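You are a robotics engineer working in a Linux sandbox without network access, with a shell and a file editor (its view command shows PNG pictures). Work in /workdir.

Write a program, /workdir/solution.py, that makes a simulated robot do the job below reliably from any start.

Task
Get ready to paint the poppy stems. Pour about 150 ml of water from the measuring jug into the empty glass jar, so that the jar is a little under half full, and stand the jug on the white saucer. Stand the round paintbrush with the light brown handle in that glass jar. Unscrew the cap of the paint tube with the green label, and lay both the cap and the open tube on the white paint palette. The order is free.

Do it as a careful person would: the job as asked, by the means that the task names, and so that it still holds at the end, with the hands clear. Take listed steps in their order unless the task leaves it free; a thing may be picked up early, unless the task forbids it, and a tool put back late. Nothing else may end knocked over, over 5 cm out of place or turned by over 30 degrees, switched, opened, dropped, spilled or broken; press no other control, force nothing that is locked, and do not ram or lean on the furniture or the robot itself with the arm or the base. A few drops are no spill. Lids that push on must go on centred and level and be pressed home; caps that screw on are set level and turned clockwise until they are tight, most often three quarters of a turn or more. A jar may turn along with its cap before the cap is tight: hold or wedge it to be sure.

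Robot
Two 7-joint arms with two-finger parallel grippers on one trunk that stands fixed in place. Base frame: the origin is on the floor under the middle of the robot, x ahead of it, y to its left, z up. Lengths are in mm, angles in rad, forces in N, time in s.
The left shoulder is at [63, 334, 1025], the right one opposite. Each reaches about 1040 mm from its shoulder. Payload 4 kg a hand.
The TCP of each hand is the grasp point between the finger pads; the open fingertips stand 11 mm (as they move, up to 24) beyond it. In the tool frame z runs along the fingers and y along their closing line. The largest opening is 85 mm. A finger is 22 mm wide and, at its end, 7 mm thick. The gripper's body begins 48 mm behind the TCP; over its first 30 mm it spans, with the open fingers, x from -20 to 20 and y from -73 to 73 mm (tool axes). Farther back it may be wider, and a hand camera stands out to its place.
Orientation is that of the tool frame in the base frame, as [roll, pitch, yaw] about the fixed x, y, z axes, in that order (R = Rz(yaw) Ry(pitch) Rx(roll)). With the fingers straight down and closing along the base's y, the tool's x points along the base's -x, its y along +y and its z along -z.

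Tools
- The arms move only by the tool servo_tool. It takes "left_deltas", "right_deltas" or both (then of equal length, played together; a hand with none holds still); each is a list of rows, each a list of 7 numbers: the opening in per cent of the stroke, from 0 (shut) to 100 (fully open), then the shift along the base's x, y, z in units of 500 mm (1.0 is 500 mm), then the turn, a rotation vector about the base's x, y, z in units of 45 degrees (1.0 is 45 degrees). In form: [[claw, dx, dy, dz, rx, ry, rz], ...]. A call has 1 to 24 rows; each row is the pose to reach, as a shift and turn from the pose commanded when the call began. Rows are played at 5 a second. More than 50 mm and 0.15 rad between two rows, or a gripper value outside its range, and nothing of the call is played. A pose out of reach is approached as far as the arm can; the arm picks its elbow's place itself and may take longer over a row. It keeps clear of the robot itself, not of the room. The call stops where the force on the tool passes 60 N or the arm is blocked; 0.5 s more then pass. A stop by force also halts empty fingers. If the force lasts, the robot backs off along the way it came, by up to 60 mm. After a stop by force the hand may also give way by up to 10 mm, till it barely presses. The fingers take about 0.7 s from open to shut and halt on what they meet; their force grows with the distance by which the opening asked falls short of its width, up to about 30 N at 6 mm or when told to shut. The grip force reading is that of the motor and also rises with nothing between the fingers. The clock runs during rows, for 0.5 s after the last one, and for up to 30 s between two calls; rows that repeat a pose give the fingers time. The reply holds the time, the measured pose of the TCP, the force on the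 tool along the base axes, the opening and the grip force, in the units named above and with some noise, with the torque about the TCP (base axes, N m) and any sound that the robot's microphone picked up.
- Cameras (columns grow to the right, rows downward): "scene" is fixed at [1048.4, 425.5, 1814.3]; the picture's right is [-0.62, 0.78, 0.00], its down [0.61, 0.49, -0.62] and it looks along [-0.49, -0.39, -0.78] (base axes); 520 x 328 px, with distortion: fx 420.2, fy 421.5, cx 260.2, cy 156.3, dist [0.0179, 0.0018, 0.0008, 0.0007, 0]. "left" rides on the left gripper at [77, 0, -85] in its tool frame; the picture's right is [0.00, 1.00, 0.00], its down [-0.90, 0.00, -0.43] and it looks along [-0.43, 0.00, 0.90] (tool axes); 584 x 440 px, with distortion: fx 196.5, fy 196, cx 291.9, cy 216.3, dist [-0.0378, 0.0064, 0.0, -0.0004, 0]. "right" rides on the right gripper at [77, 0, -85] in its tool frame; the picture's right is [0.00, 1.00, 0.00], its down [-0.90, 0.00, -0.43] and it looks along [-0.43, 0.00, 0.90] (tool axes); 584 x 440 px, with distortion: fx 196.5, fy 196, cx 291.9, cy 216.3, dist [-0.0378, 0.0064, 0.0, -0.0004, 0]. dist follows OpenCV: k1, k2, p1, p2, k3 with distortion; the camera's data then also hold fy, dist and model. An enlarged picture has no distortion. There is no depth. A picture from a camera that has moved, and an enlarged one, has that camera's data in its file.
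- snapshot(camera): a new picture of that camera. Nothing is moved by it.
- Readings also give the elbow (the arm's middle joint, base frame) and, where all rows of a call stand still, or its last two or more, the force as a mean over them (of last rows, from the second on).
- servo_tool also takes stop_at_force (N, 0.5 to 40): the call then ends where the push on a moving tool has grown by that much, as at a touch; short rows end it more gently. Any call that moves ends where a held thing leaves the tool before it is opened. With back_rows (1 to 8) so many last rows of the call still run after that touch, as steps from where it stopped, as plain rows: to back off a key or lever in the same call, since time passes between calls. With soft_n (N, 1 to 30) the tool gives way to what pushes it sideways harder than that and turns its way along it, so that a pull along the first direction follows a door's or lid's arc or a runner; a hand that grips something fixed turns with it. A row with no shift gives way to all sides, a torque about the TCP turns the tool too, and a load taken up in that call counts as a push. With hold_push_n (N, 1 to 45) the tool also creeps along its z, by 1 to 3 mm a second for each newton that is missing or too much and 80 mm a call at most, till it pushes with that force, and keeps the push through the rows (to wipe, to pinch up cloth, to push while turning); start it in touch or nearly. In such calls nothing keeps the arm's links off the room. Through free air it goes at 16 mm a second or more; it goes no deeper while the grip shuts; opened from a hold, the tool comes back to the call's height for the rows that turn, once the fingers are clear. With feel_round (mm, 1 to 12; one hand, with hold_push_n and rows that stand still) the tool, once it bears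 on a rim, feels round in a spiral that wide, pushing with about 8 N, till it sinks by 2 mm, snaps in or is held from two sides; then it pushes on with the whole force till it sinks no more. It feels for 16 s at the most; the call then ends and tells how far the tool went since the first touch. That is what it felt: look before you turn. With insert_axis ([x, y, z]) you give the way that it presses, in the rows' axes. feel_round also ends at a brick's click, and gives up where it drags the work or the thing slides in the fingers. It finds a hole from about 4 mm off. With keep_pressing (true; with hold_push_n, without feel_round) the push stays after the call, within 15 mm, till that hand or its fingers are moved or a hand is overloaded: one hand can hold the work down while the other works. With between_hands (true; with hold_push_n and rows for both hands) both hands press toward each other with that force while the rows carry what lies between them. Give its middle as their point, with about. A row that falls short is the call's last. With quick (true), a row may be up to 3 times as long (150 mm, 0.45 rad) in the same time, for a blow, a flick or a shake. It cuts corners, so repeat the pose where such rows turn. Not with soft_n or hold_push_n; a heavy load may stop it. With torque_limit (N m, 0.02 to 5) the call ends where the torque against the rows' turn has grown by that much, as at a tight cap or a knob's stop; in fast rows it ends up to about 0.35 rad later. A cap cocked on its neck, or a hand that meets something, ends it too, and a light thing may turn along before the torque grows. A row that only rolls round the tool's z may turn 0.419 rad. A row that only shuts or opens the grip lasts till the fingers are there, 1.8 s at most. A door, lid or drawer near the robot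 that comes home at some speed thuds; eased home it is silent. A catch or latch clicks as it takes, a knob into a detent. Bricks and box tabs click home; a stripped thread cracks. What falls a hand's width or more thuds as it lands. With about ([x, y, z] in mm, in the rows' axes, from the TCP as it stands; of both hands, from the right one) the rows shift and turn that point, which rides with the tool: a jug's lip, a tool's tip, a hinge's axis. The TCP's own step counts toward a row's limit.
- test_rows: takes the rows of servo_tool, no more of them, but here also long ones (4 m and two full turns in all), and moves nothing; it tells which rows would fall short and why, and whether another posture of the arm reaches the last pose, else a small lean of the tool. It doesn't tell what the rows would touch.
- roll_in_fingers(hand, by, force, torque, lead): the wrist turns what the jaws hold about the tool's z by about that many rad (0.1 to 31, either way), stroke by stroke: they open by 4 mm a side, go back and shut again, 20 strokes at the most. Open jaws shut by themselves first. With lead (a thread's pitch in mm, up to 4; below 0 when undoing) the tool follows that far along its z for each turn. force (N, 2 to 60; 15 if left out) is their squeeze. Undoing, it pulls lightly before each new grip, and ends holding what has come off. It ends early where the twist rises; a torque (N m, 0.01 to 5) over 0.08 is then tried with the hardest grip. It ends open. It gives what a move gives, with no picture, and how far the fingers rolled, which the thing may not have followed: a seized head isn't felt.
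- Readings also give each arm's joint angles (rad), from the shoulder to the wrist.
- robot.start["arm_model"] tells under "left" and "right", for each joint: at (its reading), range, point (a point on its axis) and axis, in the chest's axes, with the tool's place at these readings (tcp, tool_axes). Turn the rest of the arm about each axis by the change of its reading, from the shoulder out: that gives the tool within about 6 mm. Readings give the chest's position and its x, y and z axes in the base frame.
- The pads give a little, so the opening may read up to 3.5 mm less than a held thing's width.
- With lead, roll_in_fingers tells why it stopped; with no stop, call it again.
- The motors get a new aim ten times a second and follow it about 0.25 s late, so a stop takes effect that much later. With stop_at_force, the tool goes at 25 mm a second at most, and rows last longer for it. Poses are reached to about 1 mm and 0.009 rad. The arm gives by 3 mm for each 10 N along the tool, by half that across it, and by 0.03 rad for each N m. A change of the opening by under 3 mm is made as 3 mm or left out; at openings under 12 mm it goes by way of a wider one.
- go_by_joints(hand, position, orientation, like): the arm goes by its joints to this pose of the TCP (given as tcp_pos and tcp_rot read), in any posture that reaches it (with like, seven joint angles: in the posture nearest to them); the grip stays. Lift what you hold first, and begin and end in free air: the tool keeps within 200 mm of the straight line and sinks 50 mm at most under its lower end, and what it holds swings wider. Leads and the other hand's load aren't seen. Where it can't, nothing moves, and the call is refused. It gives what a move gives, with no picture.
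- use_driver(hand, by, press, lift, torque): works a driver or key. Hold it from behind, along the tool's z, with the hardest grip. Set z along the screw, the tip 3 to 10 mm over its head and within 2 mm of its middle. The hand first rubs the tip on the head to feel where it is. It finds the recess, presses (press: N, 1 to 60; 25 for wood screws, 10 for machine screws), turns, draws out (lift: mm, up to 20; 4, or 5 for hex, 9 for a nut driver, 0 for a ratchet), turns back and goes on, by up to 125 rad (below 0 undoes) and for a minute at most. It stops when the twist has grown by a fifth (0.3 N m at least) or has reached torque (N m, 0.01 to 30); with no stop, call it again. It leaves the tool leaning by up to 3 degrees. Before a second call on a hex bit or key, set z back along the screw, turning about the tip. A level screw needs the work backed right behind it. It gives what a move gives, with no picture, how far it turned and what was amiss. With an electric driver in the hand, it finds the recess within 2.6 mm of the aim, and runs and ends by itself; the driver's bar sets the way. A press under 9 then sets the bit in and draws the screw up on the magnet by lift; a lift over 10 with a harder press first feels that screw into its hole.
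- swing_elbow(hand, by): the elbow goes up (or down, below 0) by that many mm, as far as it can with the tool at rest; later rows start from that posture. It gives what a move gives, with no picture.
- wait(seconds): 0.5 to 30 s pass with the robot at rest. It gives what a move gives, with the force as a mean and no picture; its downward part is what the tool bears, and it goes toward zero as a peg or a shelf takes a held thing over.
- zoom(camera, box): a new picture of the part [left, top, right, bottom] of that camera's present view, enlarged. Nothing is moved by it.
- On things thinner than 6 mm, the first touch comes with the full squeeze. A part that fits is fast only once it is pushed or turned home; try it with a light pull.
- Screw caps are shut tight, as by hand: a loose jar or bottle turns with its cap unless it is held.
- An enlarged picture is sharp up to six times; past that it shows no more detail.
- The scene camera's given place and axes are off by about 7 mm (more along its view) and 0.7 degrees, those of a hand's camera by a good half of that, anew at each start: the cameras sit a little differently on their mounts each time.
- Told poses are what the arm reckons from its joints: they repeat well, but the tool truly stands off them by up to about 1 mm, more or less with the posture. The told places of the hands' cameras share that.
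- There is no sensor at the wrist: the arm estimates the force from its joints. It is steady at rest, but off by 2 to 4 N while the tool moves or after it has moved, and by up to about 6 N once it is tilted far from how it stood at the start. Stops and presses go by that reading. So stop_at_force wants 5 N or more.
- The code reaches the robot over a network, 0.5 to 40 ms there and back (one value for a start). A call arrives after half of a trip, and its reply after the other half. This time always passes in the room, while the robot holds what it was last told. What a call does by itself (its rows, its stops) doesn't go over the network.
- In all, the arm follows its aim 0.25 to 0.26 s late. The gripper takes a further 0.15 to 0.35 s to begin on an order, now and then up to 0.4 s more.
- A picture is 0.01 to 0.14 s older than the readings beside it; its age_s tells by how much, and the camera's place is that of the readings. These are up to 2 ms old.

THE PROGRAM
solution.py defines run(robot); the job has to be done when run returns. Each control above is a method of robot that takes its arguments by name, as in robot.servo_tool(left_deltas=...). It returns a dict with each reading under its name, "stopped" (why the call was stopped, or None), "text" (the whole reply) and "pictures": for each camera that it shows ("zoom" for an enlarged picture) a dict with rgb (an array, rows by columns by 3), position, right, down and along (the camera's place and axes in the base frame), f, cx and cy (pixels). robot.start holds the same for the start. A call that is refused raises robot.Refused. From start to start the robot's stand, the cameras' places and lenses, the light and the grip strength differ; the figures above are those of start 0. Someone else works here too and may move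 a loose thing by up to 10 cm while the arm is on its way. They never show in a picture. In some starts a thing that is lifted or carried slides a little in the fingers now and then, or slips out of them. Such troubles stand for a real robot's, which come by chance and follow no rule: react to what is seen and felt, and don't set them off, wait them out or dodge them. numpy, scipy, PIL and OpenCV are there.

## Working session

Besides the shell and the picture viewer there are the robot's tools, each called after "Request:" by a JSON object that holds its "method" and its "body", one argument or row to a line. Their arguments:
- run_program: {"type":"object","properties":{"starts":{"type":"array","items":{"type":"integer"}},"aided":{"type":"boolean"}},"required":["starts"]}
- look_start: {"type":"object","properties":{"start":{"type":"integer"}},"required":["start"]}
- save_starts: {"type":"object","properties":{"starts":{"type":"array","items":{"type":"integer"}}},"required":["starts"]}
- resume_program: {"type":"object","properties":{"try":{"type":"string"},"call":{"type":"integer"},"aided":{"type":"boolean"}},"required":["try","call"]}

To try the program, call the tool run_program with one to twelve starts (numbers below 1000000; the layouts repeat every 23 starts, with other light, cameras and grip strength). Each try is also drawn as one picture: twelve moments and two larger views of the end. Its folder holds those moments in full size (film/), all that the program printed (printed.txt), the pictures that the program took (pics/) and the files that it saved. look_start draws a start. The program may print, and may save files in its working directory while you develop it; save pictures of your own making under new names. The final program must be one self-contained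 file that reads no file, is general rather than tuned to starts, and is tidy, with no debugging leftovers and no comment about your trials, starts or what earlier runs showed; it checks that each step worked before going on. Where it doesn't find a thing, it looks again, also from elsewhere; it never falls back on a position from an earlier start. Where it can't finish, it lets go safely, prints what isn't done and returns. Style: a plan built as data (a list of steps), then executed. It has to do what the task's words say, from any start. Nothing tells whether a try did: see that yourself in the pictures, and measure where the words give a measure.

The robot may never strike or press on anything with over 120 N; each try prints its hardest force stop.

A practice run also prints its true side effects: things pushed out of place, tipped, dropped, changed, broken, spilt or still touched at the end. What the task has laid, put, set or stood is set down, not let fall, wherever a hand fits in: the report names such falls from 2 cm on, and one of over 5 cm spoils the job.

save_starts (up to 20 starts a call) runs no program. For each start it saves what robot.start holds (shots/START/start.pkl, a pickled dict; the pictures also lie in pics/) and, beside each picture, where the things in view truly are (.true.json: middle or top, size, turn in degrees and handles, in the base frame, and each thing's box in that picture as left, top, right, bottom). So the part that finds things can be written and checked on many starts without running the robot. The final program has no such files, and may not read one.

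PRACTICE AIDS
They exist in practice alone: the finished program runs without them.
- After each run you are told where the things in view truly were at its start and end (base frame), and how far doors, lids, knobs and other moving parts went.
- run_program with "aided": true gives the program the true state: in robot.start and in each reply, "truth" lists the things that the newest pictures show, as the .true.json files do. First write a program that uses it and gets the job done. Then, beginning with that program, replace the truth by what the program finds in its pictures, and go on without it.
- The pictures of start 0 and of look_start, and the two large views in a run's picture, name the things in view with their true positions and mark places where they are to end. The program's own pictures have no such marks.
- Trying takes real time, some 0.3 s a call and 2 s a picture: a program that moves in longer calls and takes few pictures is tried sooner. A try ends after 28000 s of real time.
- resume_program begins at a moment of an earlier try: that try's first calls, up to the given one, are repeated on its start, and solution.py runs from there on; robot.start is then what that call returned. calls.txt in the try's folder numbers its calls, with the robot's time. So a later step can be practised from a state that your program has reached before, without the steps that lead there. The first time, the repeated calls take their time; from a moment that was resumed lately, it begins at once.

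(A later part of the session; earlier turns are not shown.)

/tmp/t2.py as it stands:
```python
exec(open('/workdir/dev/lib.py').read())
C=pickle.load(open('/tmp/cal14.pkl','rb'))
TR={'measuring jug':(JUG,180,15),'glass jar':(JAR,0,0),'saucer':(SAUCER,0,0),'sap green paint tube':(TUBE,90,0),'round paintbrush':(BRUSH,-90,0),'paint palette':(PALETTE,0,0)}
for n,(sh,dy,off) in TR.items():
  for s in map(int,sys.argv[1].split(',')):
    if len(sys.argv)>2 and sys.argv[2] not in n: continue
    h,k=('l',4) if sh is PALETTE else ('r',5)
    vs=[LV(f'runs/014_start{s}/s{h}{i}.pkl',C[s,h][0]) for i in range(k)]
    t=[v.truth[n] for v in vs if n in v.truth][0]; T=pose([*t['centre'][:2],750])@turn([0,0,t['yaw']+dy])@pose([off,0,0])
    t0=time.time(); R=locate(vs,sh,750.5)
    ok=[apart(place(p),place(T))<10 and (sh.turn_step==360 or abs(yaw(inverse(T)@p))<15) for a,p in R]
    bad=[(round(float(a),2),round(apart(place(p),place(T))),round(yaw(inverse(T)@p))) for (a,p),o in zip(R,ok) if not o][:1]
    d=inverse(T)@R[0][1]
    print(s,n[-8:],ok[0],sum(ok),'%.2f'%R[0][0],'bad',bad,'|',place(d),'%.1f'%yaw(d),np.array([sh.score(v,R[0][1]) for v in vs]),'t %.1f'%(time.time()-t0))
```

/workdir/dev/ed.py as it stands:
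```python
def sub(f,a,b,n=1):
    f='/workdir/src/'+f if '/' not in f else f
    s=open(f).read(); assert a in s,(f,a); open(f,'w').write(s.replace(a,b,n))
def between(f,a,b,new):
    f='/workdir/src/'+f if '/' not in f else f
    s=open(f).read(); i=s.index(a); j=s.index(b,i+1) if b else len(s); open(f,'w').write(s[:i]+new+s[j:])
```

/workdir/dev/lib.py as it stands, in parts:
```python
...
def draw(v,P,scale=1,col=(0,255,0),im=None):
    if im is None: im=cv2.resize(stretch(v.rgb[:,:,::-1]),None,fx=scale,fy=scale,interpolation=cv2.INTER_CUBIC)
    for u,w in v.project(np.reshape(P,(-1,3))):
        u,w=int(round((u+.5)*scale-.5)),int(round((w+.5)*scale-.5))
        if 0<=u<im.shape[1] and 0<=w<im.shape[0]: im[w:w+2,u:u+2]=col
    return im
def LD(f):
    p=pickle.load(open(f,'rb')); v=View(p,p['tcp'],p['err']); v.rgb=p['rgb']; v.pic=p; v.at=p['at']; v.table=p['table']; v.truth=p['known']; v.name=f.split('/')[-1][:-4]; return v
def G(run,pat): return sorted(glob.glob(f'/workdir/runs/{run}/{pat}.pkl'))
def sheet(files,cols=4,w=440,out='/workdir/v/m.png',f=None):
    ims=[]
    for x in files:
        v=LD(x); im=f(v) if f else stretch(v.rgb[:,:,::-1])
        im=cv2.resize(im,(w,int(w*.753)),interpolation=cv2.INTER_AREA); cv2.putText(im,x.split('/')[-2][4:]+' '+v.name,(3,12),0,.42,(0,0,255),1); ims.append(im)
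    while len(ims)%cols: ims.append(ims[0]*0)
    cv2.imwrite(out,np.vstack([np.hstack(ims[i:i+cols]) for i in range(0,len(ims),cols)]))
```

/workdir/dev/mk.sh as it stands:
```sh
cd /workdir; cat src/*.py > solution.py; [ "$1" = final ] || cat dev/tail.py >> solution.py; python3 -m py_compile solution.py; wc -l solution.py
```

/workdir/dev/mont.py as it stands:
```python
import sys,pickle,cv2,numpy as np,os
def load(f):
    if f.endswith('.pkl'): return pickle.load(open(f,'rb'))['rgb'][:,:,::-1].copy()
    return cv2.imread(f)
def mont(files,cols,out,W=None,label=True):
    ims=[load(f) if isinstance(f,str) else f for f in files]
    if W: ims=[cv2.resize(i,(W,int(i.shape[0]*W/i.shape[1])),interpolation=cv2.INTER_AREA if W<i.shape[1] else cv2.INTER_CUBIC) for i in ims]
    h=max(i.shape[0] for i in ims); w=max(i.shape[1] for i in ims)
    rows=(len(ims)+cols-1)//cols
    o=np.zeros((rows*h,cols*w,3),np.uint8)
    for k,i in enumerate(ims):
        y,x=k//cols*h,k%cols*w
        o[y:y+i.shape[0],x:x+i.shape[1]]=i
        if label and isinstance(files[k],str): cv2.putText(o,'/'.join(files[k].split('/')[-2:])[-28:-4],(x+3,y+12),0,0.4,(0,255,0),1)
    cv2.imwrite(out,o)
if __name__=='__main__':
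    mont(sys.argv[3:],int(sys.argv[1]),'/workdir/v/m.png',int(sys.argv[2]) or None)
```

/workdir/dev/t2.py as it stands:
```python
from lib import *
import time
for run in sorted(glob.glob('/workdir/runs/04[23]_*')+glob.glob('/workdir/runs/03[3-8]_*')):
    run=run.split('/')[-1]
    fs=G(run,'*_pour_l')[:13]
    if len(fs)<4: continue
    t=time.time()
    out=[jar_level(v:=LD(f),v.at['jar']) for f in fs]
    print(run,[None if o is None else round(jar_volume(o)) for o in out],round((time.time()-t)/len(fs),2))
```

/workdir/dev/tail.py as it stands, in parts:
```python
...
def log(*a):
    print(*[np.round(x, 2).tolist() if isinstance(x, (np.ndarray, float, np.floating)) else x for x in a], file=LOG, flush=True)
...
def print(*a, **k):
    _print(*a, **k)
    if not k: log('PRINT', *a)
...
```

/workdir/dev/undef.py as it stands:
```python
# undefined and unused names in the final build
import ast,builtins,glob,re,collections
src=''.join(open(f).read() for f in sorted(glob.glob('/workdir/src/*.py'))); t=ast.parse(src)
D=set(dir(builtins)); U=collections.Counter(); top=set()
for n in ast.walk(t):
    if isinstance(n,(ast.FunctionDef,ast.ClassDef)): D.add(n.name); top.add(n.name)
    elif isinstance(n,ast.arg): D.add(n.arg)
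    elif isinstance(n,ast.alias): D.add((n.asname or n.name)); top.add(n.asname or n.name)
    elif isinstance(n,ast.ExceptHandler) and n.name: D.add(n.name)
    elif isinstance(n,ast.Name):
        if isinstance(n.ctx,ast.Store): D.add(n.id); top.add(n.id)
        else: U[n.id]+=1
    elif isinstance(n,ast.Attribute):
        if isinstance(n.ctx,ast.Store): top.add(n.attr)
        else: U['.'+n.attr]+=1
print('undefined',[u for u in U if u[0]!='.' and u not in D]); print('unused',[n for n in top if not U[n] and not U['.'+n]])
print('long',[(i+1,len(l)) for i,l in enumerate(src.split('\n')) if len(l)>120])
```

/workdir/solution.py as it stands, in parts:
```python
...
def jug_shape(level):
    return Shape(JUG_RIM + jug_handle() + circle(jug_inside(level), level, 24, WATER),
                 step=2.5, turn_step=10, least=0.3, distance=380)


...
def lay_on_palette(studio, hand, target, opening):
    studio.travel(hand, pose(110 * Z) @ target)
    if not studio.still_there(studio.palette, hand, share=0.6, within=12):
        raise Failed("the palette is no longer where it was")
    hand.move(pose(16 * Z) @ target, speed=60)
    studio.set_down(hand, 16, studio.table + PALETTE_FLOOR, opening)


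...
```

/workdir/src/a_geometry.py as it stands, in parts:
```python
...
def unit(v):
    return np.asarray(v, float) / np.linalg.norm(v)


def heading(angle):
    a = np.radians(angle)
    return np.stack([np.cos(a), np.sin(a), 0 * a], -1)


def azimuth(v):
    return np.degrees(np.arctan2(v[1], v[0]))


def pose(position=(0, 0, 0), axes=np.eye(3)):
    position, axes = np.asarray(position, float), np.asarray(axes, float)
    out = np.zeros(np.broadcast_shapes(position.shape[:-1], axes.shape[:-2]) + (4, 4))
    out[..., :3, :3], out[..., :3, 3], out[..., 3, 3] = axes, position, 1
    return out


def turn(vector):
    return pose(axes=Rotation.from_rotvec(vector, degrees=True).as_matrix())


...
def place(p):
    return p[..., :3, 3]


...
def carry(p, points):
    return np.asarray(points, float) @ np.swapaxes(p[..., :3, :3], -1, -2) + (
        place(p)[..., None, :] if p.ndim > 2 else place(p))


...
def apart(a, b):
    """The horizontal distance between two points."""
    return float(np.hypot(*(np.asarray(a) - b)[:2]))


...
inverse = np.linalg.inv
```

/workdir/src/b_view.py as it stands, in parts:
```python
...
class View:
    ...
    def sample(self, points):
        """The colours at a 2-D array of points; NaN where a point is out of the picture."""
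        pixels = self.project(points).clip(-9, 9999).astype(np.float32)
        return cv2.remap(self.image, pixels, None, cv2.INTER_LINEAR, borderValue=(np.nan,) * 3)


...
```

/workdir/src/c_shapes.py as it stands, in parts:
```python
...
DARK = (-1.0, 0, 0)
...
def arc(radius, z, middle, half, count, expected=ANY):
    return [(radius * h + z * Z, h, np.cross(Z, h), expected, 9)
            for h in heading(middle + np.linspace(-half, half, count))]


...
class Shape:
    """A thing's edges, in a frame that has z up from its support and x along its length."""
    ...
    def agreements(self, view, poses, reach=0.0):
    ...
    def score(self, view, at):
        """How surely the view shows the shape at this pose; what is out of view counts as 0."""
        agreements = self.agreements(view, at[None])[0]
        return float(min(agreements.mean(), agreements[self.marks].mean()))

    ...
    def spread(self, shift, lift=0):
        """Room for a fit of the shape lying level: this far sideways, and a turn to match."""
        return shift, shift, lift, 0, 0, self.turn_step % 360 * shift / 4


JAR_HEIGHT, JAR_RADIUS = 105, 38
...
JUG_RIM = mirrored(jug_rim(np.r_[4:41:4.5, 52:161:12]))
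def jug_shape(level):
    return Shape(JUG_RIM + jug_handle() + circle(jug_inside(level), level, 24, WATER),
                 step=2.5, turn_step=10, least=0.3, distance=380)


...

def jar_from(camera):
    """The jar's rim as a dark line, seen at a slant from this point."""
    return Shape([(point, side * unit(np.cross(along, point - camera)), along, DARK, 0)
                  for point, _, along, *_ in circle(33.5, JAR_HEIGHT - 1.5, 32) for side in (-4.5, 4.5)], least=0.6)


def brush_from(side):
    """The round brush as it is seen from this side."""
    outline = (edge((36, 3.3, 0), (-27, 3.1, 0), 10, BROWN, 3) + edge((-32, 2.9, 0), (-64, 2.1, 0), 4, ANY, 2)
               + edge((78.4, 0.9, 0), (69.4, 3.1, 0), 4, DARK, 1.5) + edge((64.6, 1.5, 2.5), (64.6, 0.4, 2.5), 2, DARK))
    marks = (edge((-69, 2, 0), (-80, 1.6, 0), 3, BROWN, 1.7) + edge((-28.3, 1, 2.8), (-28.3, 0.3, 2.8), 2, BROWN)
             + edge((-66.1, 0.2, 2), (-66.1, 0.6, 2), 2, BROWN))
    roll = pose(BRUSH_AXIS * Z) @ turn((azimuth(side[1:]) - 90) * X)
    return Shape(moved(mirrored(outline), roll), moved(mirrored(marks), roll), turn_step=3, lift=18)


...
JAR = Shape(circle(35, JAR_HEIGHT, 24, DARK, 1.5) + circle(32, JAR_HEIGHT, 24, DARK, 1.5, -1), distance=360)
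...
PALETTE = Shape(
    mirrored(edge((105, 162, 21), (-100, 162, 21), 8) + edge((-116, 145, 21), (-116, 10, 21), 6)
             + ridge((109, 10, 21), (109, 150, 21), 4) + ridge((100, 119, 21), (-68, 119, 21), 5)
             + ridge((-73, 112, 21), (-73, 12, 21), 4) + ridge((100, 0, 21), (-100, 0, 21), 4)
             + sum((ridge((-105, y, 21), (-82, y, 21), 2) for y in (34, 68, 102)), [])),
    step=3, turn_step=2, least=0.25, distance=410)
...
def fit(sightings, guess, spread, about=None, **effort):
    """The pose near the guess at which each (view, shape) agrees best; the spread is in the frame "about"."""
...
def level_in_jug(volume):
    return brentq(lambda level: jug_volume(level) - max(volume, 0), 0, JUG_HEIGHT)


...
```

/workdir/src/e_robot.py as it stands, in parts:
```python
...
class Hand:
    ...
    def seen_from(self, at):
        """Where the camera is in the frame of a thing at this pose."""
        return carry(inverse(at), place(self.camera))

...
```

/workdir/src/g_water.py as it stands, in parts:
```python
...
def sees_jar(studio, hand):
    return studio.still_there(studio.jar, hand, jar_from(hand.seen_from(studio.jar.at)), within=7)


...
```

Request:
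{"method": "run_program", "body": {
  "starts": [0,4,11],
  "aided": true
}}

```text
start 0: the program ran to its end; ended at 444 s after 208 calls; force stops 0; side effects: none; picture: runs/045_start0/film.png
truly, at the start (base frame, mm): measuring jug middle [580.0, -295.0, 822.0], turned -90.0 degrees; glass jar middle [640.0, -160.0, 802.0], turned -90.0 degrees; saucer middle [780.0, -410.0, 760.0], turned -90.0 degrees; round paintbrush middle [578.0, -26.0, 769.0], turned 168.0 degrees; sap green paint tube middle [511.0, -143.0, 757.0], turned 1.0 degrees; paint palette middle [517.0, 366.0, 765.0], turned -84.0 degrees
truly, at the end (base frame, mm): measuring jug middle [767.0, -400.0, 834.0], turned 136.0 degrees; glass jar middle [640.0, -160.0, 802.0], turned -90.0 degrees; saucer middle [777.0, -409.0, 760.0], turned -89.0 degrees; round paintbrush middle [578.0, -26.0, 769.0], turned 168.0 degrees; sap green paint tube middle [511.0, -143.0, 757.0], turned 1.0 degrees; paint palette middle [517.0, 366.0, 765.0], turned -84.0 degrees; palette lid middle [516.0, 362.0, 754.0], turned -84.0 degrees; pencil sketch middle [564.0, 641.0, 750.0], its own corners [[447.0, 780.0, 751.0], [472.0, 484.0, 750.0], [681.0, 502.0, 750.0], [656.0, 798.0, 750.0]], 100% lying open; tube cap middle [510.0, -104.0, 759.0], turned 1.0 degrees
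truly, parts that move: poppy page turns from 0 (shut) to 160 (open) degrees: -0 at the start, -0 to -0 on the way, -0 at the end; bamboo slats turns from 115 (shut) to 0 (open) degrees: 115.5 at the start, 115.5 to 115.5 on the way, 115.5 at the end; bamboo slats turns from 62 (shut) to 0 (open) degrees: 62.3 at the start, 62.3 to 62.3 on the way, 62.3 at the end; bamboo slats turns from 30 (shut) to 0 (open) degrees: -0 at the start, -0 to -0 on the way, -0 at the end; bamboo slats turns from 115 (shut) to 0 (open) degrees: 115.5 at the start, 115.5 to 115.5 on the way, 115.5 at the end; bamboo slats turns from 30 (shut) to 0 (open) degrees: 2.3 at the start, 2.3 to 2.3 on the way, 2.3 at the end; bamboo slats turns from 30 (shut) to 0 (open) degrees: 0 at the start, 0 to 0 on the way, 0 at the end
pour: the jar is no longer under the jug's lip
pour: the jar is no longer under the jug's lip
pour: the jar is no longer under the jug's lip
pour: the jar is no longer under the jug's lip
pour: the jar is no longer under the jug's lip
pour: the jar is no longer under the jug's lip
check_jug: fake: off the middle
Not done: 150 ml of water are in the jar

start 4: the program ran to its end; ended at 292 s after 128 calls; force stops 0; side effects: none; picture: runs/045_start4/film.png
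truly, at the start (base frame, mm): measuring jug middle [530.0, -345.0, 822.0], turned -90.0 degrees; glass jar middle [590.0, -210.0, 802.0], turned -90.0 degrees; saucer middle [730.0, -460.0, 760.0], turned -90.0 degrees; round paintbrush middle [528.0, -76.0, 769.0], turned 168.0 degrees; sap green paint tube middle [461.0, -193.0, 757.0], turned 1.0 degrees; paint palette middle [467.0, 316.0, 765.0], turned -84.0 degrees; tube cap middle [460.0, -154.0, 759.0], turned 1.0 degrees; poppy page middle [539.0, 19.0, 765.0], turned to -0.0 degrees (shut 0.0, open 160.0); sketchbook middle [533.0, 30.0, 761.0], turned -61.0 degrees; poppy study card middle [700.0, -280.0, 750.0], turned -86.0 degrees
truly, at the end (base frame, mm): measuring jug middle [719.0, -451.0, 834.0], turned 137.0 degrees; glass jar middle [590.0, -210.0, 802.0], turned -90.0 degrees; saucer middle [728.0, -460.0, 760.0], turned -89.0 degrees; round paintbrush middle [528.0, -76.0, 769.0], turned 168.0 degrees; sap green paint tube middle [461.0, -193.0, 757.0], turned 1.0 degrees; paint palette middle [467.0, 316.0, 765.0], turned -84.0 degrees; palette lid middle [466.0, 312.0, 754.0], turned -84.0 degrees; pencil sketch middle [514.0, 591.0, 750.0], its own corners [[397.0, 730.0, 751.0], [422.0, 434.0, 750.0], [631.0, 452.0, 750.0], [606.0, 748.0, 750.0]], 100% lying open; tube cap middle [460.0, -154.0, 759.0], turned 1.0 degrees; poppy study card middle [700.0, -280.0, 750.0], turned -86.0 degrees
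truly, parts that move: poppy page turns from 0 (shut) to 160 (open) degrees: -0 at the start, -0 to -0 on the way, -0 at the end; brass hook turns from 0 (shut) to 80 (open) degrees: 80 at the start, 80 to 80 on the way, 80 at the end; bamboo slats turns from 62 (shut) to 0 (open) degrees: 62.3 at the start, 62.3 to 62.3 on the way, 62.3 at the end; bamboo slats turns from 30 (shut) to 0 (open) degrees: 2.3 at the start, 2.3 to 2.3 on the way, 2.3 at the end; bamboo slats turns from 115 (shut) to 0 (open) degrees: 115.5 at the start, 115.5 to 115.5 on the way, 115.5 at the end; bamboo slats turns from 30 (shut) to 0 (open) degrees: -0 at the start, -0 to -0 on the way, -0 at the end; bamboo slats turns from 30 (shut) to 0 (open) degrees: 0 at the start, 0 to 0 on the way, 0 at the end; bamboo slats turns from 115 (shut) to 0 (open) degrees: 115.5 at the start, 115.5 to 115.5 on the way, 115.5 at the end
check_jug: fake: off the middle
All done.

start 11: the program ran to its end; ended at 402 s after 190 calls; force stops 0; side effects: none; picture: runs/045_start11/film.png
truly, at the start (base frame, mm): measuring jug middle [530.0, -295.0, 822.0], turned -90.0 degrees; glass jar middle [590.0, -160.0, 802.0], turned -90.0 degrees; saucer middle [730.0, -410.0, 760.0], turned -90.0 degrees; round paintbrush middle [528.0, -26.0, 769.0], turned 168.0 degrees; sap green paint tube middle [461.0, -143.0, 757.0], turned 1.0 degrees; paint palette middle [467.0, 366.0, 765.0], turned -84.0 degrees; poppy page middle [539.0, 69.0, 765.0], turned to -0.0 degrees (shut 0.0, open 160.0); sketchbook middle [533.0, 80.0, 761.0], turned -61.0 degrees; tube cap middle [460.0, -104.0, 759.0], turned 1.0 degrees
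truly, at the end (base frame, mm): measuring jug middle [720.0, -399.0, 834.0], turned 133.0 degrees; glass jar middle [590.0, -160.0, 802.0], turned -90.0 degrees; saucer middle [730.0, -410.0, 760.0], turned -91.0 degrees; round paintbrush middle [528.0, -26.0, 769.0], turned 168.0 degrees; sap green paint tube middle [461.0, -143.0, 757.0], turned 1.0 degrees; paint palette middle [467.0, 366.0, 765.0], turned -84.0 degrees; palette lid middle [466.0, 362.0, 754.0], turned -84.0 degrees; pencil sketch middle [514.0, 641.0, 750.0], its own corners [[397.0, 780.0, 751.0], [422.0, 484.0, 750.0], [631.0, 502.0, 750.0], [606.0, 798.0, 750.0]], 100% lying open; terracotta water pot middle [695.0, 280.0, 795.0], turned -90.0 degrees; tube cap middle [460.0, -104.0, 759.0], turned 1.0 degrees
truly, parts that move: poppy page turns from 0 (shut) to 160 (open) degrees: -0 at the start, -0 to -0 on the way, -0 at the end; bamboo slats turns from 62 (shut) to 0 (open) degrees: 62.3 at the start, 62.3 to 62.3 on the way, 62.3 at the end; bamboo slats turns from 115 (shut) to 0 (open) degrees: 115.5 at the start, 115.5 to 115.5 on the way, 115.5 at the end; bamboo slats turns from 30 (shut) to 0 (open) degrees: 2.3 at the start, 2.3 to 2.3 on the way, 2.3 at the end; bamboo slats turns from 30 (shut) to 0 (open) degrees: -0 at the start, -0 to -0 on the way, -0 at the end; bamboo slats turns from 115 (shut) to 0 (open) degrees: 115.5 at the start, 115.5 to 115.5 on the way, 115.5 at the end; bamboo slats turns from 30 (shut) to 0 (open) degrees: 0 at the start, 0 to 0 on the way, 0 at the end
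pour: no water is seen in the jar
pour: no water is seen in the jar
pour: no water is seen in the jar
pour: no water is seen in the jar
pour: no water is seen in the jar
pour: no water is seen in the jar
Not done: 150 ml of water are in the jar
```

```bash
cd /workdir && for r in 0 4 11; do echo == $r; grep -E "level|pour_l|PRINT|INJ|REFUSED|MOVED|stop" runs/045_start$r/log.txt | sed 's/\.0\b//g' | cut -c1-130 | head -24; done; cd dev; cat > t1.py <<'E'
from lib import *
def f(v):
    return draw(v,carry(v.at['jar'],JAR.points))
sheet(G('045_start0','*_pour_l')[6:10]+G('045_start4','*_pour_l')[6:10],cols=4,w=400,f=f)
E
python3 t1.py
```

```text
== 0
  see 018_pour_l glass jar True 0.46 shift 2.9 err [-0.1 -2.9  2.1] 0
  level 019_pour_l None 0
  see 021_pour_l glass jar True 0.45 shift 2.7 err [-0.  -2.7  2.1] 0
  level 022_pour_l 7 15.39
  see 024_pour_l glass jar True 0.46 shift 2.9 err [-0.1 -2.8  2.1] 0
  level 025_pour_l 19.5 63.5
  see 027_pour_l glass jar True 0.47 shift 3 err [-0.2 -2.9  2.1] 0
  level 028_pour_l 33.5 117.38
  see 029_pour_l glass jar False 0.39 shift 2.6 err [-0.4 -1.8  2.1] 0
PRINT pour: the jar is no longer under the jug's lip
  see 033_pour_l glass jar True 0.47 shift 3 err [-0.4 -2.6  2.1] 0
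  level 034_pour_l 33.5 117.38
  see 035_pour_l glass jar False 0.38 shift 2.7 err [-0.4 -2.   2.1] 0
PRINT pour: the jar is no longer under the jug's lip
  see 039_pour_l glass jar True 0.47 shift 2.8 err [-0.2 -2.6  2.1] 0
  level 040_pour_l 33.5 117.38
  see 041_pour_l glass jar False 0.39 shift 2.5 err [-0.3 -1.7  2.1] 0
PRINT pour: the jar is no longer under the jug's lip
  see 045_pour_l glass jar True 0.46 shift 3 err [-0.4 -2.6  2.1] 0
  level 046_pour_l 33.5 117.38
  see 047_pour_l glass jar False 0.38 shift 3.1 err [-0.8 -2.2  2.1] 0
PRINT pour: the jar is no longer under the jug's lip
  see 051_pour_l glass jar True 0.46 shift 3.3 err [-0.5 -3.   2.1] 0
  level 052_pour_l 33.5 117.38
== 4
  see 018_pour_l glass jar True 0.48 shift 1.2 err [-0.8  0.5  0.6] 0
  level 019_pour_l None 0
  see 021_pour_l glass jar True 0.47 shift 1.2 err [-0.7  0.5  0.6] 0
  level 022_pour_l 6.5 13.47
  see 024_pour_l glass jar True 0.47 shift 1.1 err [-0.6  0.5  0.6] 0
  level 025_pour_l 14.5 44.26
  see 027_pour_l glass jar True 0.48 shift 1 err [-0.6  0.5  0.6] 0
  level 028_pour_l 26.5 90.44
  see 029_pour_l glass jar True 0.53 shift 0.4 err [0.7 1.2 0.6] 0
  level 030_pour_l 26.5 90.44
  see 032_pour_l glass jar True 0.48 shift 1.2 err [-0.7  0.4  0.6] 0
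  level 033_pour_l 42.5 152.01
  see 034_pour_l glass jar True 0.52 shift 0.3 err [0.1 0.9 0.6] 0
  level 035_pour_l 41.5 148.17
  stop 234.3 in row 14 (right hand): the force on the tool change [676.6, -406.1, 876]
INJECT retake
PRINT check_jug: fake: off the middle
  stop 275.2 in row 16 (right hand): the force on the tool change [674.5, -408.3, 869.8]
PRINT All done.
== 11
  see 018_pour_l glass jar True 0.51 shift 2.8 err [-1.1 -1.2  1.3] 0
  level 019_pour_l None 0
  see 021_pour_l glass jar True 0.5 shift 2.8 err [-1.2 -1.2  1.3] 0
  level 022_pour_l 8 19.24
  see 024_pour_l glass jar True 0.51 shift 2.9 err [-1.2 -1.2  1.3] 0
  level 025_pour_l 18.5 59.65
  see 027_pour_l glass jar True 0.49 shift 2.9 err [-1.3 -1.2  1.3] 0
  level 028_pour_l 31.5 109.68
  see 029_pour_l glass jar True 0.46 shift 2.8 err [-1.2 -0.9  1.3] 0
  level 030_pour_l 31.5 109.68
PRINT pour: no water is seen in the jar
  see 034_pour_l glass jar True 0.5 shift 2.5 err [-0.9 -0.9  1.3] 0
  level 035_pour_l 32 111.61
  see 036_pour_l glass jar True 0.46 shift 2.9 err [-1.3 -1.1  1.3] 0
  level 037_pour_l 31.5 109.68
PRINT pour: no water is seen in the jar
  see 041_pour_l glass jar True 0.49 shift 2.9 err [-0.8 -1.8  1.3] 0
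  level 042_pour_l 32 111.61
  see 043_pour_l glass jar True 0.46 shift 2.5 err [-1.  -0.6  1.3] 0
  level 044_pour_l 31.5 109.68
PRINT pour: no water is seen in the jar
  see 048_pour_l glass jar True 0.5 shift 2.8 err [-1.2 -1.1  1.3] 0
  level 049_pour_l 31 107.76
  see 050_pour_l glass jar True 0.47 shift 2.7 err [-1.2 -0.9  1.3] 0
```

View /workdir/v/m.png

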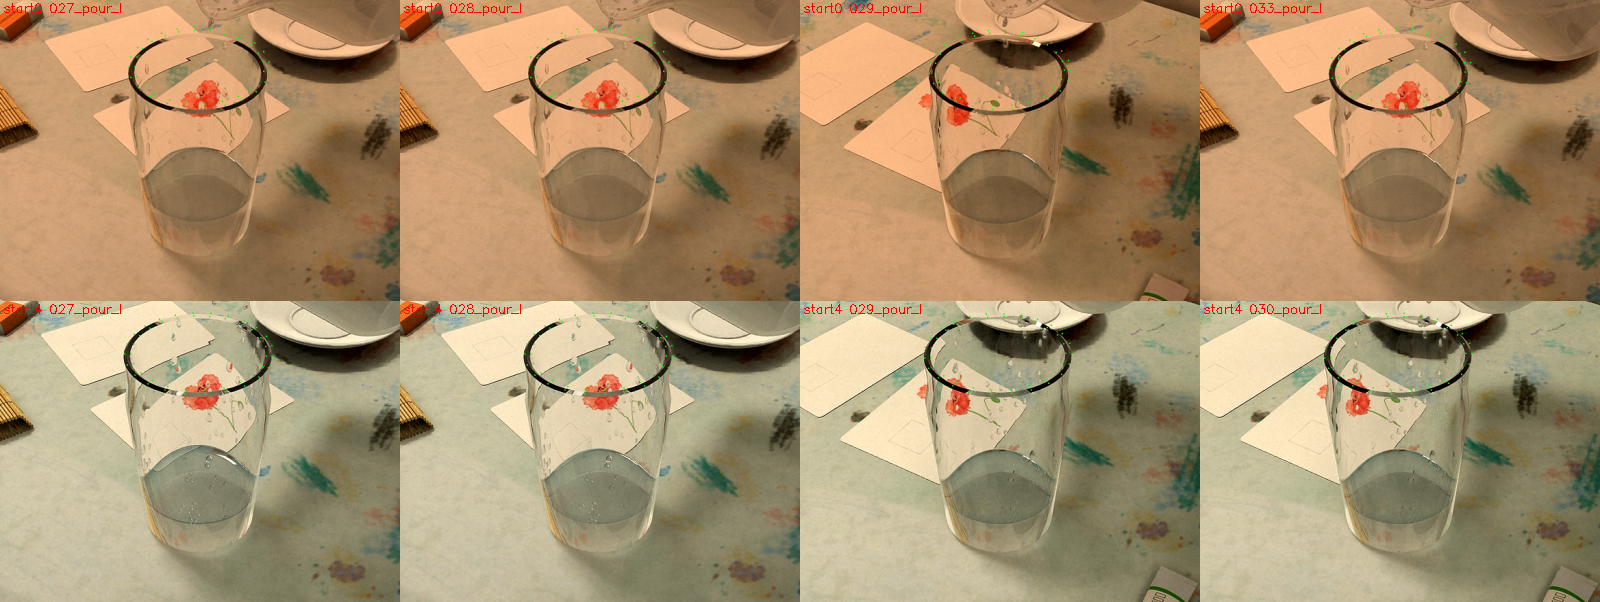

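```bash
cd /workdir/dev && cat > t5.py <<'E'
from lib import *
rng=np.random.default_rng(0)
fs=[]
for run in sorted(glob.glob('/workdir/runs/04[2345]_*')):
    run=run.split('/')[-1]
    if run in('042_start14','042_start11'): continue
    p=G(run,'*_pour_l')
    fs+=G(run,'*bring_jug_to_jar_l')[:2]+p[6:7]+G(run,'*stand_brush_l')[:1]+G(run,'*stand_brush_l')[2:3]
    if run[:3]=='045': fs+=p[8:9]
def variants(cam):
    out={'now':jar_from(cam)}
    f=azimuth(cam)
    for name,(lo,hi) in dict(sides=(25,135),s2=(30,125)).items():
        pts=arc(33.5,JAR_HEIGHT-1.5,f+(lo+hi)/2,(hi-lo)/2,14)+arc(33.5,JAR_HEIGHT-1.5,f-(lo+hi)/2,(hi-lo)/2,14)
        out[name]=Shape([(point, side * unit(np.cross(along, point - cam)), along, DARK, 0) for point,_,along,*_ in pts for side in (-4.5,4.5)])
    return out
T={};F={}
for f in fs:
    v=LD(f); jar=v.at['jar']; cam=carry(inverse(jar),place(v.camera)); kind=v.name.split('_')[1]
    for n,sh in variants(cam).items():
        j=fit([(v,sh)],jar,sh.spread(4)); T.setdefault((n,kind),[]).append((sh.score(v,j),apart(place(j),place(jar))))
        for k in range(6):
            g=pose(rng.uniform(15,85)*heading(rng.uniform(0,360)))@jar
            j2=fit([(v,sh)],g,sh.spread(4),tries=150)
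            if apart(place(j2),place(g))<7: F.setdefault((n,kind),[]).append(sh.score(v,j2))
for k in sorted(T):
    t=np.array(T[k]); print(k,len(t),'true',np.percentile(t[:,0],[0,5,50]),'shift max',t[:,1].max().round(1),'false',len(F[k]),np.percentile(F[k],[50,95,99,100]))
E
time python3 t5.py
```

```text
('now', 'bring') 54 true [0.45 0.48 0.53] shift max 5.3 false 59 [0.02 0.13 0.16 0.18]
('now', 'pour') 30 true [0.39 0.45 0.51] shift max 5.2 false 42 [0.04 0.1  0.18 0.21]
('now', 'stand') 50 true [0.68 0.69 0.74] shift max 4.4 false 81 [0.02 0.07 0.08 0.08]
('s2', 'bring') 54 true [0.66 0.71 0.76] shift max 5.4 false 75 [0.02 0.14 0.19 0.19]
('s2', 'pour') 30 true [0.62 0.65 0.75] shift max 4.8 false 31 [0.02 0.08 0.09 0.1 ]
('s2', 'stand') 50 true [0.76 0.77 0.8 ] shift max 4.5 false 78 [0.01 0.1  0.11 0.12]
('sides', 'bring') 54 true [0.67 0.72 0.77] shift max 5.6 false 63 [0.03 0.11 0.13 0.15]
('sides', 'pour') 30 true [0.61 0.66 0.74] shift max 5.3 false 23 [0.05 0.14 0.19 0.21]
('sides', 'stand') 50 true [0.76 0.77 0.8 ] shift max 4.4 false 64 [0.02 0.07 0.09 0.09]
real	1m34.808s
user	1m34.704s
sys	0m0.208s
```

```bash
cd /workdir/dev && cat > e1.py <<'E'
from ed import *
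import glob
C=glob.glob('/workdir/src/c_*')[0]; Gf=glob.glob('/workdir/src/g_*')[0]
between(C,'def jar_from(camera):','def brush_from(side):','''def jar_from(camera):
    """The two sides of the jar's rim, which are dark lines when seen at a slant from this point."""
    sides = sum((arc(33.5, JAR_HEIGHT - 1.5, azimuth(camera) + side, 47, 14) for side in (-78, 78)), [])
    return Shape([(point, half * unit(np.cross(along, point - camera)), along, DARK, 0)
                  for point, _, along, *_ in sides for half in (-4.5, 4.5)], least=0.6)


''')
sub(Gf,'jar_from(hand.seen_from(studio.jar.at)), within=7)','jar_from(hand.seen_from(studio.jar.at)), within=9)')
E
python3 e1.py && python3 undef.py && python3 t3.py | tail -5; cat > mg.py <<'E'
import glob,re,sys,collections,numpy as np
D=collections.defaultdict(list)
for d in sorted(sum((glob.glob(f'/workdir/runs/{n}_*') for n in sys.argv[1:]),[])):
    cnt=collections.Counter(); step=''
    for l in open(d+'/log.txt'):
        if re.match(r'[a-z_]+ [\d.]+ cpu',l): step=l.split()[0]; cnt=collections.Counter()
        m=re.match(r'  see \d+_(\S+) (.*?) (True|False) (\S+) shift (\S+)',l)
        if m:
            cnt[m[1],m[2]]+=1; k=cnt[m[1],m[2]] if 'pour' not in m[1] else 0
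            D[m[1],m[2],k].append((float(m[4]),float(m[5])))
        m=re.match(r'  follow \d+_(\S+) \[(.*?)\]',l)
        if m:
            for i,x in enumerate(m[2].split(',')): D['follow',m[1],i].append((float(x),0))
        m=re.match(r'  brush (\S+)',l)
        if m: D['brush','',0].append((float(m[1]),0))
for k,v in D.items():
    v=np.array(v); print(f'{str(k):50s} n {len(v):3d} score min {v[:,0].min():.2f} mean {v[:,0].mean():.2f} sd {v[:,0].std():.3f} | shift max {v[:,1].max():.1f} mean {v[:,1].mean():.1f}')
E
python3 mg.py 043 044
```

```text
undefined []
unused ['run', '_', '__init__']
long []
[152.98 151.44 158.94 151.53 148.73]
2.10176126986687 7.183275567813534
3.1968328410465716 8.276206278411092
10.022515555027908 6.764604216131989
2.4642164129410133 6.368250026508459
('find_saucer_r', 'saucer', 1)                     n  24 score min 0.67 mean 0.70 sd 0.011 | shift max 2.6 mean 1.3
('take_jug_r', 'glass jar', 1)                     n  25 score min 0.73 mean 0.77 sd 0.015 | shift max 0.9 mean 0.6
('take_jug_r', 'measuring jug', 1)                 n  25 score min 0.39 mean 0.44 sd 0.023 | shift max 3.1 mean 1.1
('take_jug_r', 'measuring jug', 2)                 n  25 score min 0.40 mean 0.45 sd 0.019 | shift max 2.2 mean 1.4
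('follow', 'take_jug_r', 0)                        n  25 score min 0.55 mean 0.62 sd 0.022 | shift max 0.0 mean 0.0
('bring_jug_to_jar_l', 'glass jar', 1)             n  29 score min 0.45 mean 0.53 sd 0.027 | shift max 5.2 mean 2.8
('bring_jug_to_jar_l', 'glass jar', 2)             n  29 score min 0.48 mean 0.54 sd 0.021 | shift max 5.3 mean 2.8
('follow', 'bring_jug_to_jar_r', 0)                n  29 score min 0.47 mean 0.55 sd 0.031 | shift max 0.0 mean 0.0
('pour_l', 'glass jar', 0)                         n 125 score min 0.44 mean 0.52 sd 0.031 | shift max 5.2 mean 2.7
('follow', 'pour_r', 0)                            n 113 score min 0.42 mean 0.48 sd 0.028 | shift max 0.0 mean 0.0
('follow', 'stand_jug_r', 0)                       n  24 score min 0.51 mean 0.59 sd 0.034 | shift max 0.0 mean 0.0
('stand_jug_r', 'saucer', 1)                       n  24 score min 0.79 mean 0.80 sd 0.009 | shift max 2.1 mean 0.8
('check_jug_r', 'measuring jug', 1)                n  48 score min 0.32 mean 0.45 sd 0.056 | shift max 3.2 mean 1.1
('take_tube_r', 'paint tube', 1)                   n  24 score min 0.65 mean 0.69 sd 0.016 | shift max 1.6 mean 1.1
('take_tube_r', 'paint tube', 2)                   n  24 score min 0.65 mean 0.69 sd 0.020 | shift max 1.7 mean 1.0
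('follow', 'unscrew_cap_r', 0)                     n  24 score min 0.45 mean 0.59 sd 0.078 | shift max 0.0 mean 0.0
('follow', 'unscrew_cap_r', 1)                     n  24 score min 0.56 mean 0.62 sd 0.034 | shift max 0.0 mean 0.0
('lay_cap_l', 'palette', 1)                        n  24 score min 0.35 mean 0.40 sd 0.031 | shift max 4.3 mean 2.2
('lay_cap_l', 'palette', 2)                        n  24 score min 0.20 mean 0.25 sd 0.034 | shift max 9.1 mean 2.3
('check_cap_l', 'cap', 1)                          n  48 score min 0.70 mean 0.81 sd 0.060 | shift max 4.5 mean 1.7
('check_cap_l', 'palette', 1)                      n  48 score min 0.35 mean 0.40 sd 0.031 | shift max 6.5 mean 0.5
('lay_tube_l', 'palette', 1)                       n  24 score min 0.35 mean 0.40 sd 0.031 | shift max 1.0 mean 0.3
('lay_tube_r', 'palette', 1)                       n  24 score min 0.28 mean 0.33 sd 0.028 | shift max 5.8 mean 2.6
('check_tube_l', 'paint tube', 1)                  n  48 score min 0.63 mean 0.67 sd 0.022 | shift max 7.2 mean 2.3
('check_tube_l', 'palette', 1)                     n  48 score min 0.36 mean 0.41 sd 0.029 | shift max 1.4 mean 0.4
('take_brush_r', 'paintbrush', 1)                  n  24 score min 0.68 mean 0.70 sd 0.008 | shift max 2.1 mean 1.5
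('take_brush_r', 'paintbrush', 2)                  n  24 score min 0.66 mean 0.68 sd 0.007 | shift max 2.9 mean 1.9
('stand_brush_r', 'glass jar', 1)                  n  24 score min 0.73 mean 0.77 sd 0.014 | shift max 0.7 mean 0.3
('stand_brush_l', 'glass jar', 1)                  n  24 score min 0.72 mean 0.75 sd 0.013 | shift max 4.4 mean 2.2
('follow', 'stand_brush_l', 0)                     n  24 score min 0.32 mean 0.41 sd 0.052 | shift max 0.0 mean 0.0
('stand_brush_l', 'glass jar', 2)                  n  24 score min 0.68 mean 0.72 sd 0.021 | shift max 4.3 mean 2.2
('check_brush_r', 'glass jar', 1)                  n  24 score min 0.71 mean 0.75 sd 0.017 | shift max 0.6 mean 0.3
('brush', '', 0)                                   n  24 score min 0.54 mean 0.55 sd 0.010 | shift max 0.0 mean 0.0
```

```bash
cd /workdir && grep -H -E "see .*(lay_cap_l palette|check_jug_r)" runs/04[34]_*/log.txt | sed 's/log.txt: *see //; s/runs\///' | awk '{s=0; for(i=1;i<=NF;i++) if($i=="shift") s=$(i-1); print s, $0}' | sort -n | awk '/lay_cap/ && a++<6 || /check_jug/ && b++<6' | cut -c1-140 | tee /tmp/low.txt; cd dev; cat > t1.py <<'E'
from lib import *
L=[l.split()[1] for l in open('/tmp/low.txt')]
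fs=['/workdir/runs/'+x+'.pkl' for x in L]
fs=[f for f in fs if 'lay' in f][:4]+[f for f in fs if 'jug' in f][:6:2]+G('044_start40','*check_jug_r')[:1]
def f(v):
    sh,at=(PALETTE,v.at['palette']) if 'lay' in v.name else (jug_shape(level_in_jug(200)),v.at['jug'])
    at=fit([(v,sh)],at,sh.spread(4))
    a=sh.agreements(v,at[None])[0]; P=carry(at,sh.points)
    print(v.name,a.mean().round(2),'in view',np.isfinite(v.sample(P[None])[0,:,0]).mean().round(2), a[:len(JUG_RIM)].mean().round(2),a[len(JUG_RIM):-24].mean().round(2),a[-24:].mean().round(2))
    im=draw(v,P[a>0.2]); return draw(v,P[a<=0.2],col=(0,0,255),im=im)
sheet(fs,cols=4,w=480,f=f)
E
python3 t1.py
```

```text
0.2 043_start45/043_lay_cap_l palette True 0.2 shift 5.0 err [5.7 2.8 1.3] 0.0
0.21 043_start47/039_lay_cap_l palette True 0.21 shift 9.1 err [4.6 1.6 1. ] -0.2
0.21 043_start49/039_lay_cap_l palette True 0.21 shift 0.9 err [0.3 0.5 0.8] -0.1
0.21 044_start54/040_lay_cap_l palette True 0.21 shift 1.8 err [2.5 1.4 1.8] 0.2
0.21 044_start55/040_lay_cap_l palette True 0.21 shift 1.0 err [ 3.4 -0.4  1.6] 0.2
0.21 044_start57/040_lay_cap_l palette True 0.21 shift 2.7 err [4.6 1.5 1.3] -0.1
0.32 044_start55/034_check_jug_r measuring jug True 0.32 shift 1.5 err [-1.3  1.1 10.6] 1.6
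0.33 044_start55/055_check_jug_r measuring jug True 0.33 shift 0.8 err [-0.6  1.3 10.6] 1.7
0.36 043_start49/033_check_jug_r measuring jug True 0.36 shift 1.5 err [ 1.1 -0.4  9.8] 0.7
0.37 043_start40/092_check_jug_r measuring jug True 0.37 shift 1.3 err [-1.4  0.9  9.9] -0.7
0.37 043_start46/054_check_jug_r measuring jug True 0.37 shift 0.3 err [ 0.4  1.5 10. ] 1.3
0.37 044_start52/034_check_jug_r measuring jug True 0.37 shift 2.4 err [-1.1  0.9 10.6] -0.1
043_lay_cap_l 0.2 in view 1.0 0.35 0.18 0.02
039_lay_cap_l 0.21 in view 1.0 0.41 0.14 0.08
039_lay_cap_l 0.21 in view 1.0 0.27 0.2 0.12
040_lay_cap_l 0.21 in view 1.0 0.4 0.17 0.02
034_check_jug_r 0.33 in view 1.0 0.35 0.3 0.34
033_check_jug_r 0.36 in view 1.0 0.43 0.26 0.36
054_check_jug_r 0.37 in view 1.0 0.41 0.31 0.38
034_check_jug_r 0.38 in view 1.0 0.3 0.27 0.62
```

View /workdir/v/m.png

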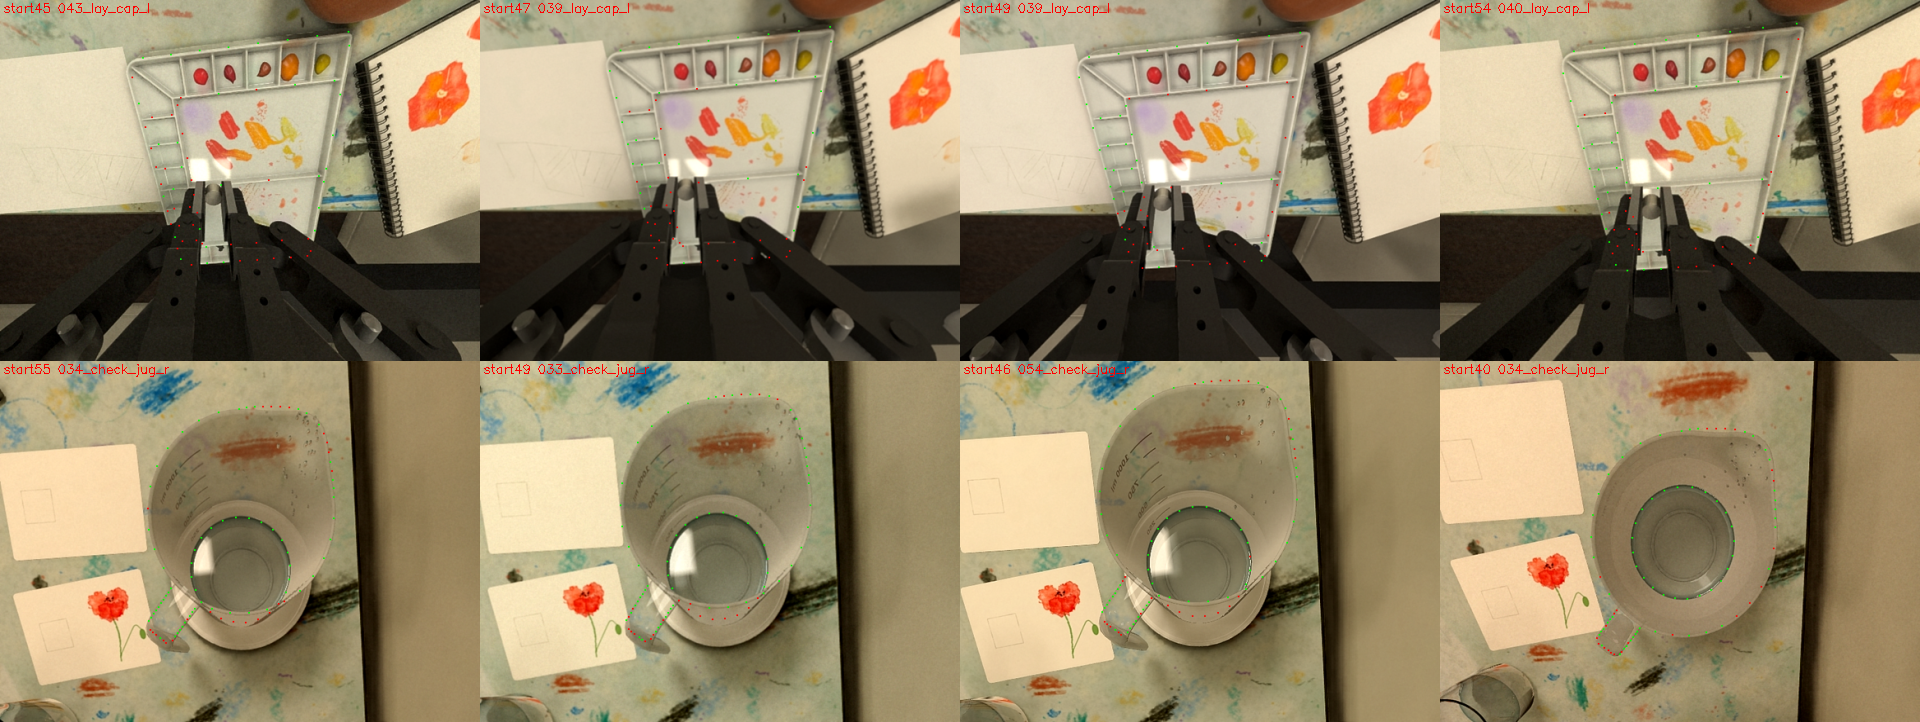

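```bash
cd /workdir/dev && cat > t5.py <<'E'
from lib import *
import copy
rng=np.random.default_rng(0)
runs=[r.split('/')[-1] for r in sorted(glob.glob('/workdir/runs/04[34]_*'))]
def part(sh,keep):
    return Shape([s for s,k in zip(zip(sh.points,sh.outward,sh.along,sh.expected,sh.depth),keep) if k],turn_step=sh.turn_step)
T={};F={}
for run in runs:
    for f in G(run,'*lay_cap_l')[1:2]+G(run,'*lay_tube_r')[:1]:
        v=LD(f); at=v.at['palette']
        for n in ('all','clear'):
            mk=lambda g: PALETTE if n=='all' else part(PALETTE,carry(inverse(v.camera)@g,PALETTE.points)[:,1]<0)
            sh=mk(at); j=fit([(v,sh)],at,sh.spread(4)); T.setdefault((n,v.name[4:]),[]).append((sh.score(v,j),apart(place(j),place(at)),len(sh.points)))
            for k in range(4):
                g=pose(rng.uniform(25,95)*heading(rng.uniform(0,360)))@at; sh=mk(g)
                j2=fit([(v,sh)],g,sh.spread(4),tries=120)
                F.setdefault((n,v.name[4:]),[]).append(sh.score(v,j2))
    for f in G(run,'*check_jug_r')[:1]+G(run,'*take_jug_r')[1:2]:
        v=LD(f); at=v.at['jug']; sh=jug_shape(level_in_jug(200 if 'check' in f else 350))
        j=fit([(v,sh)],at,sh.spread(4)); T.setdefault(('jug',v.name[4:]),[]).append((sh.score(v,j),apart(place(j),place(at)),0))
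        for k in range(6):
            g=pose(rng.uniform(20,95)*heading(rng.uniform(0,360)))@at@turn(rng.uniform(-40,40)*Z)
            j2=fit([(v,sh)],g,sh.spread(4),tries=120)
            if apart(place(j2),place(at))>8: F.setdefault(('jug',v.name[4:]),[]).append(sh.score(v,j2))
for k in sorted(T):
    t=np.array(T[k]); print(k,len(t),'true',np.percentile(t[:,0],[0,5,50]),'shift max',t[:,1].max().round(1),'pts',t[:,2].min(),'false',len(F[k]),np.percentile(F[k],[50,95,99,100]))
E
time python3 t5.py
```

```text
('all', 'lay_cap_l') 24 true [0.2  0.21 0.25] shift max 9.1 pts 120.0 false 96 [0.01 0.1  0.14 0.19]
('all', 'lay_tube_r') 24 true [0.28 0.29 0.34] shift max 5.8 pts 120.0 false 96 [0.02 0.17 0.28 0.29]
('clear', 'lay_cap_l') 24 true [0.4  0.41 0.44] shift max 7.5 pts 42.0 false 96 [0.1  0.24 0.28 0.29]
('clear', 'lay_tube_r') 24 true [0.41 0.43 0.46] shift max 5.5 pts 47.0 false 96 [0.12 0.32 0.44 0.5 ]
('jug', 'check_jug_r') 24 true [0.33 0.36 0.46] shift max 3.2 pts 0.0 false 143 [0.1  0.15 0.17 0.18]
('jug', 'take_jug_r') 24 true [0.42 0.43 0.46] shift max 1.7 pts 0.0 false 140 [0.11 0.17 0.18 0.18]
real	0m40.421s
user	0m38.704s
sys	0m0.192s
```

```bash
cd /workdir/dev && cat > e1.py <<'E'
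from ed import *
import glob
C=glob.glob('/workdir/src/c_*')[0]; H=glob.glob('/workdir/src/h_*')[0]
sub(C,'step=2.5, turn_step=10, least=0.3, distance=380)','step=2.5, turn_step=10, least=0.25, distance=380)')
sub(H,'share=0.6, within=12)','share=0.5, within=15)')
E
python3 e1.py && python3 undef.py && python3 t2.py | tail -14 && cd .. && bash dev/mk.sh final && md5sum solution.py && tail -5 solution.py
```

```text
undefined []
unused ['_', 'run', '__init__']
long []
042_start11 [None, None, 15, 15, 60, 60, 112, 112, 148] 0.18
042_start14 [None, None, None, None, 10, 10, 52, 52, 104, 104, 148] 0.22
043_start40 [None, None, 6, 6, 38, 38, 90, 90, 148, 146, 148, 148, 146] 0.23
043_start41 [None, None, 13, 13, 60, 60, 106, 106, 148] 0.19
043_start42 [None, None, 25, 25, 65, 65, 112, 112, 150] 0.17
043_start43 [None, None, 8, 8, 52, 52, 108, 108, 148] 0.19
043_start44 [None, None, 19, 19, 60, 60, 108, 108, 140] 0.18
043_start45 [None, None, 23, 23, 63, 65, 115, 114, 140] 0.18
043_start46 [None, None, 13, 13, 52, 52, 104, 104, 142] 0.19
043_start47 [None, None, 21, 21, 60, 60, 106, 106, 142] 0.2
043_start48 [None, None, 6, 8, 50, 52, 106, 108, 150, 150, 165] 0.17
043_start49 [None, None, 6, 6, 52, 52, 94, 96, 148] 0.17
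043_start50 [None, None, 17, 17, 54, 54, 104, 104, 137] 0.18
043_start51 [None, None, 8, 8, 48, 48, 85, 85, 137, 135, 156] 0.18
1363 solution.py
75daae6674a8e6a5022a0b74e6acfbd1  solution.py
        if job.goal not in missed and not attempt(job.check, studio) and not carry_out(job, studio):
            missed.append(job.goal)
    if not carry_out(CLOSING, studio):
        missed.append(CLOSING.goal)
    print("Not done: " + "; ".join(missed) if missed else "All done.")
```

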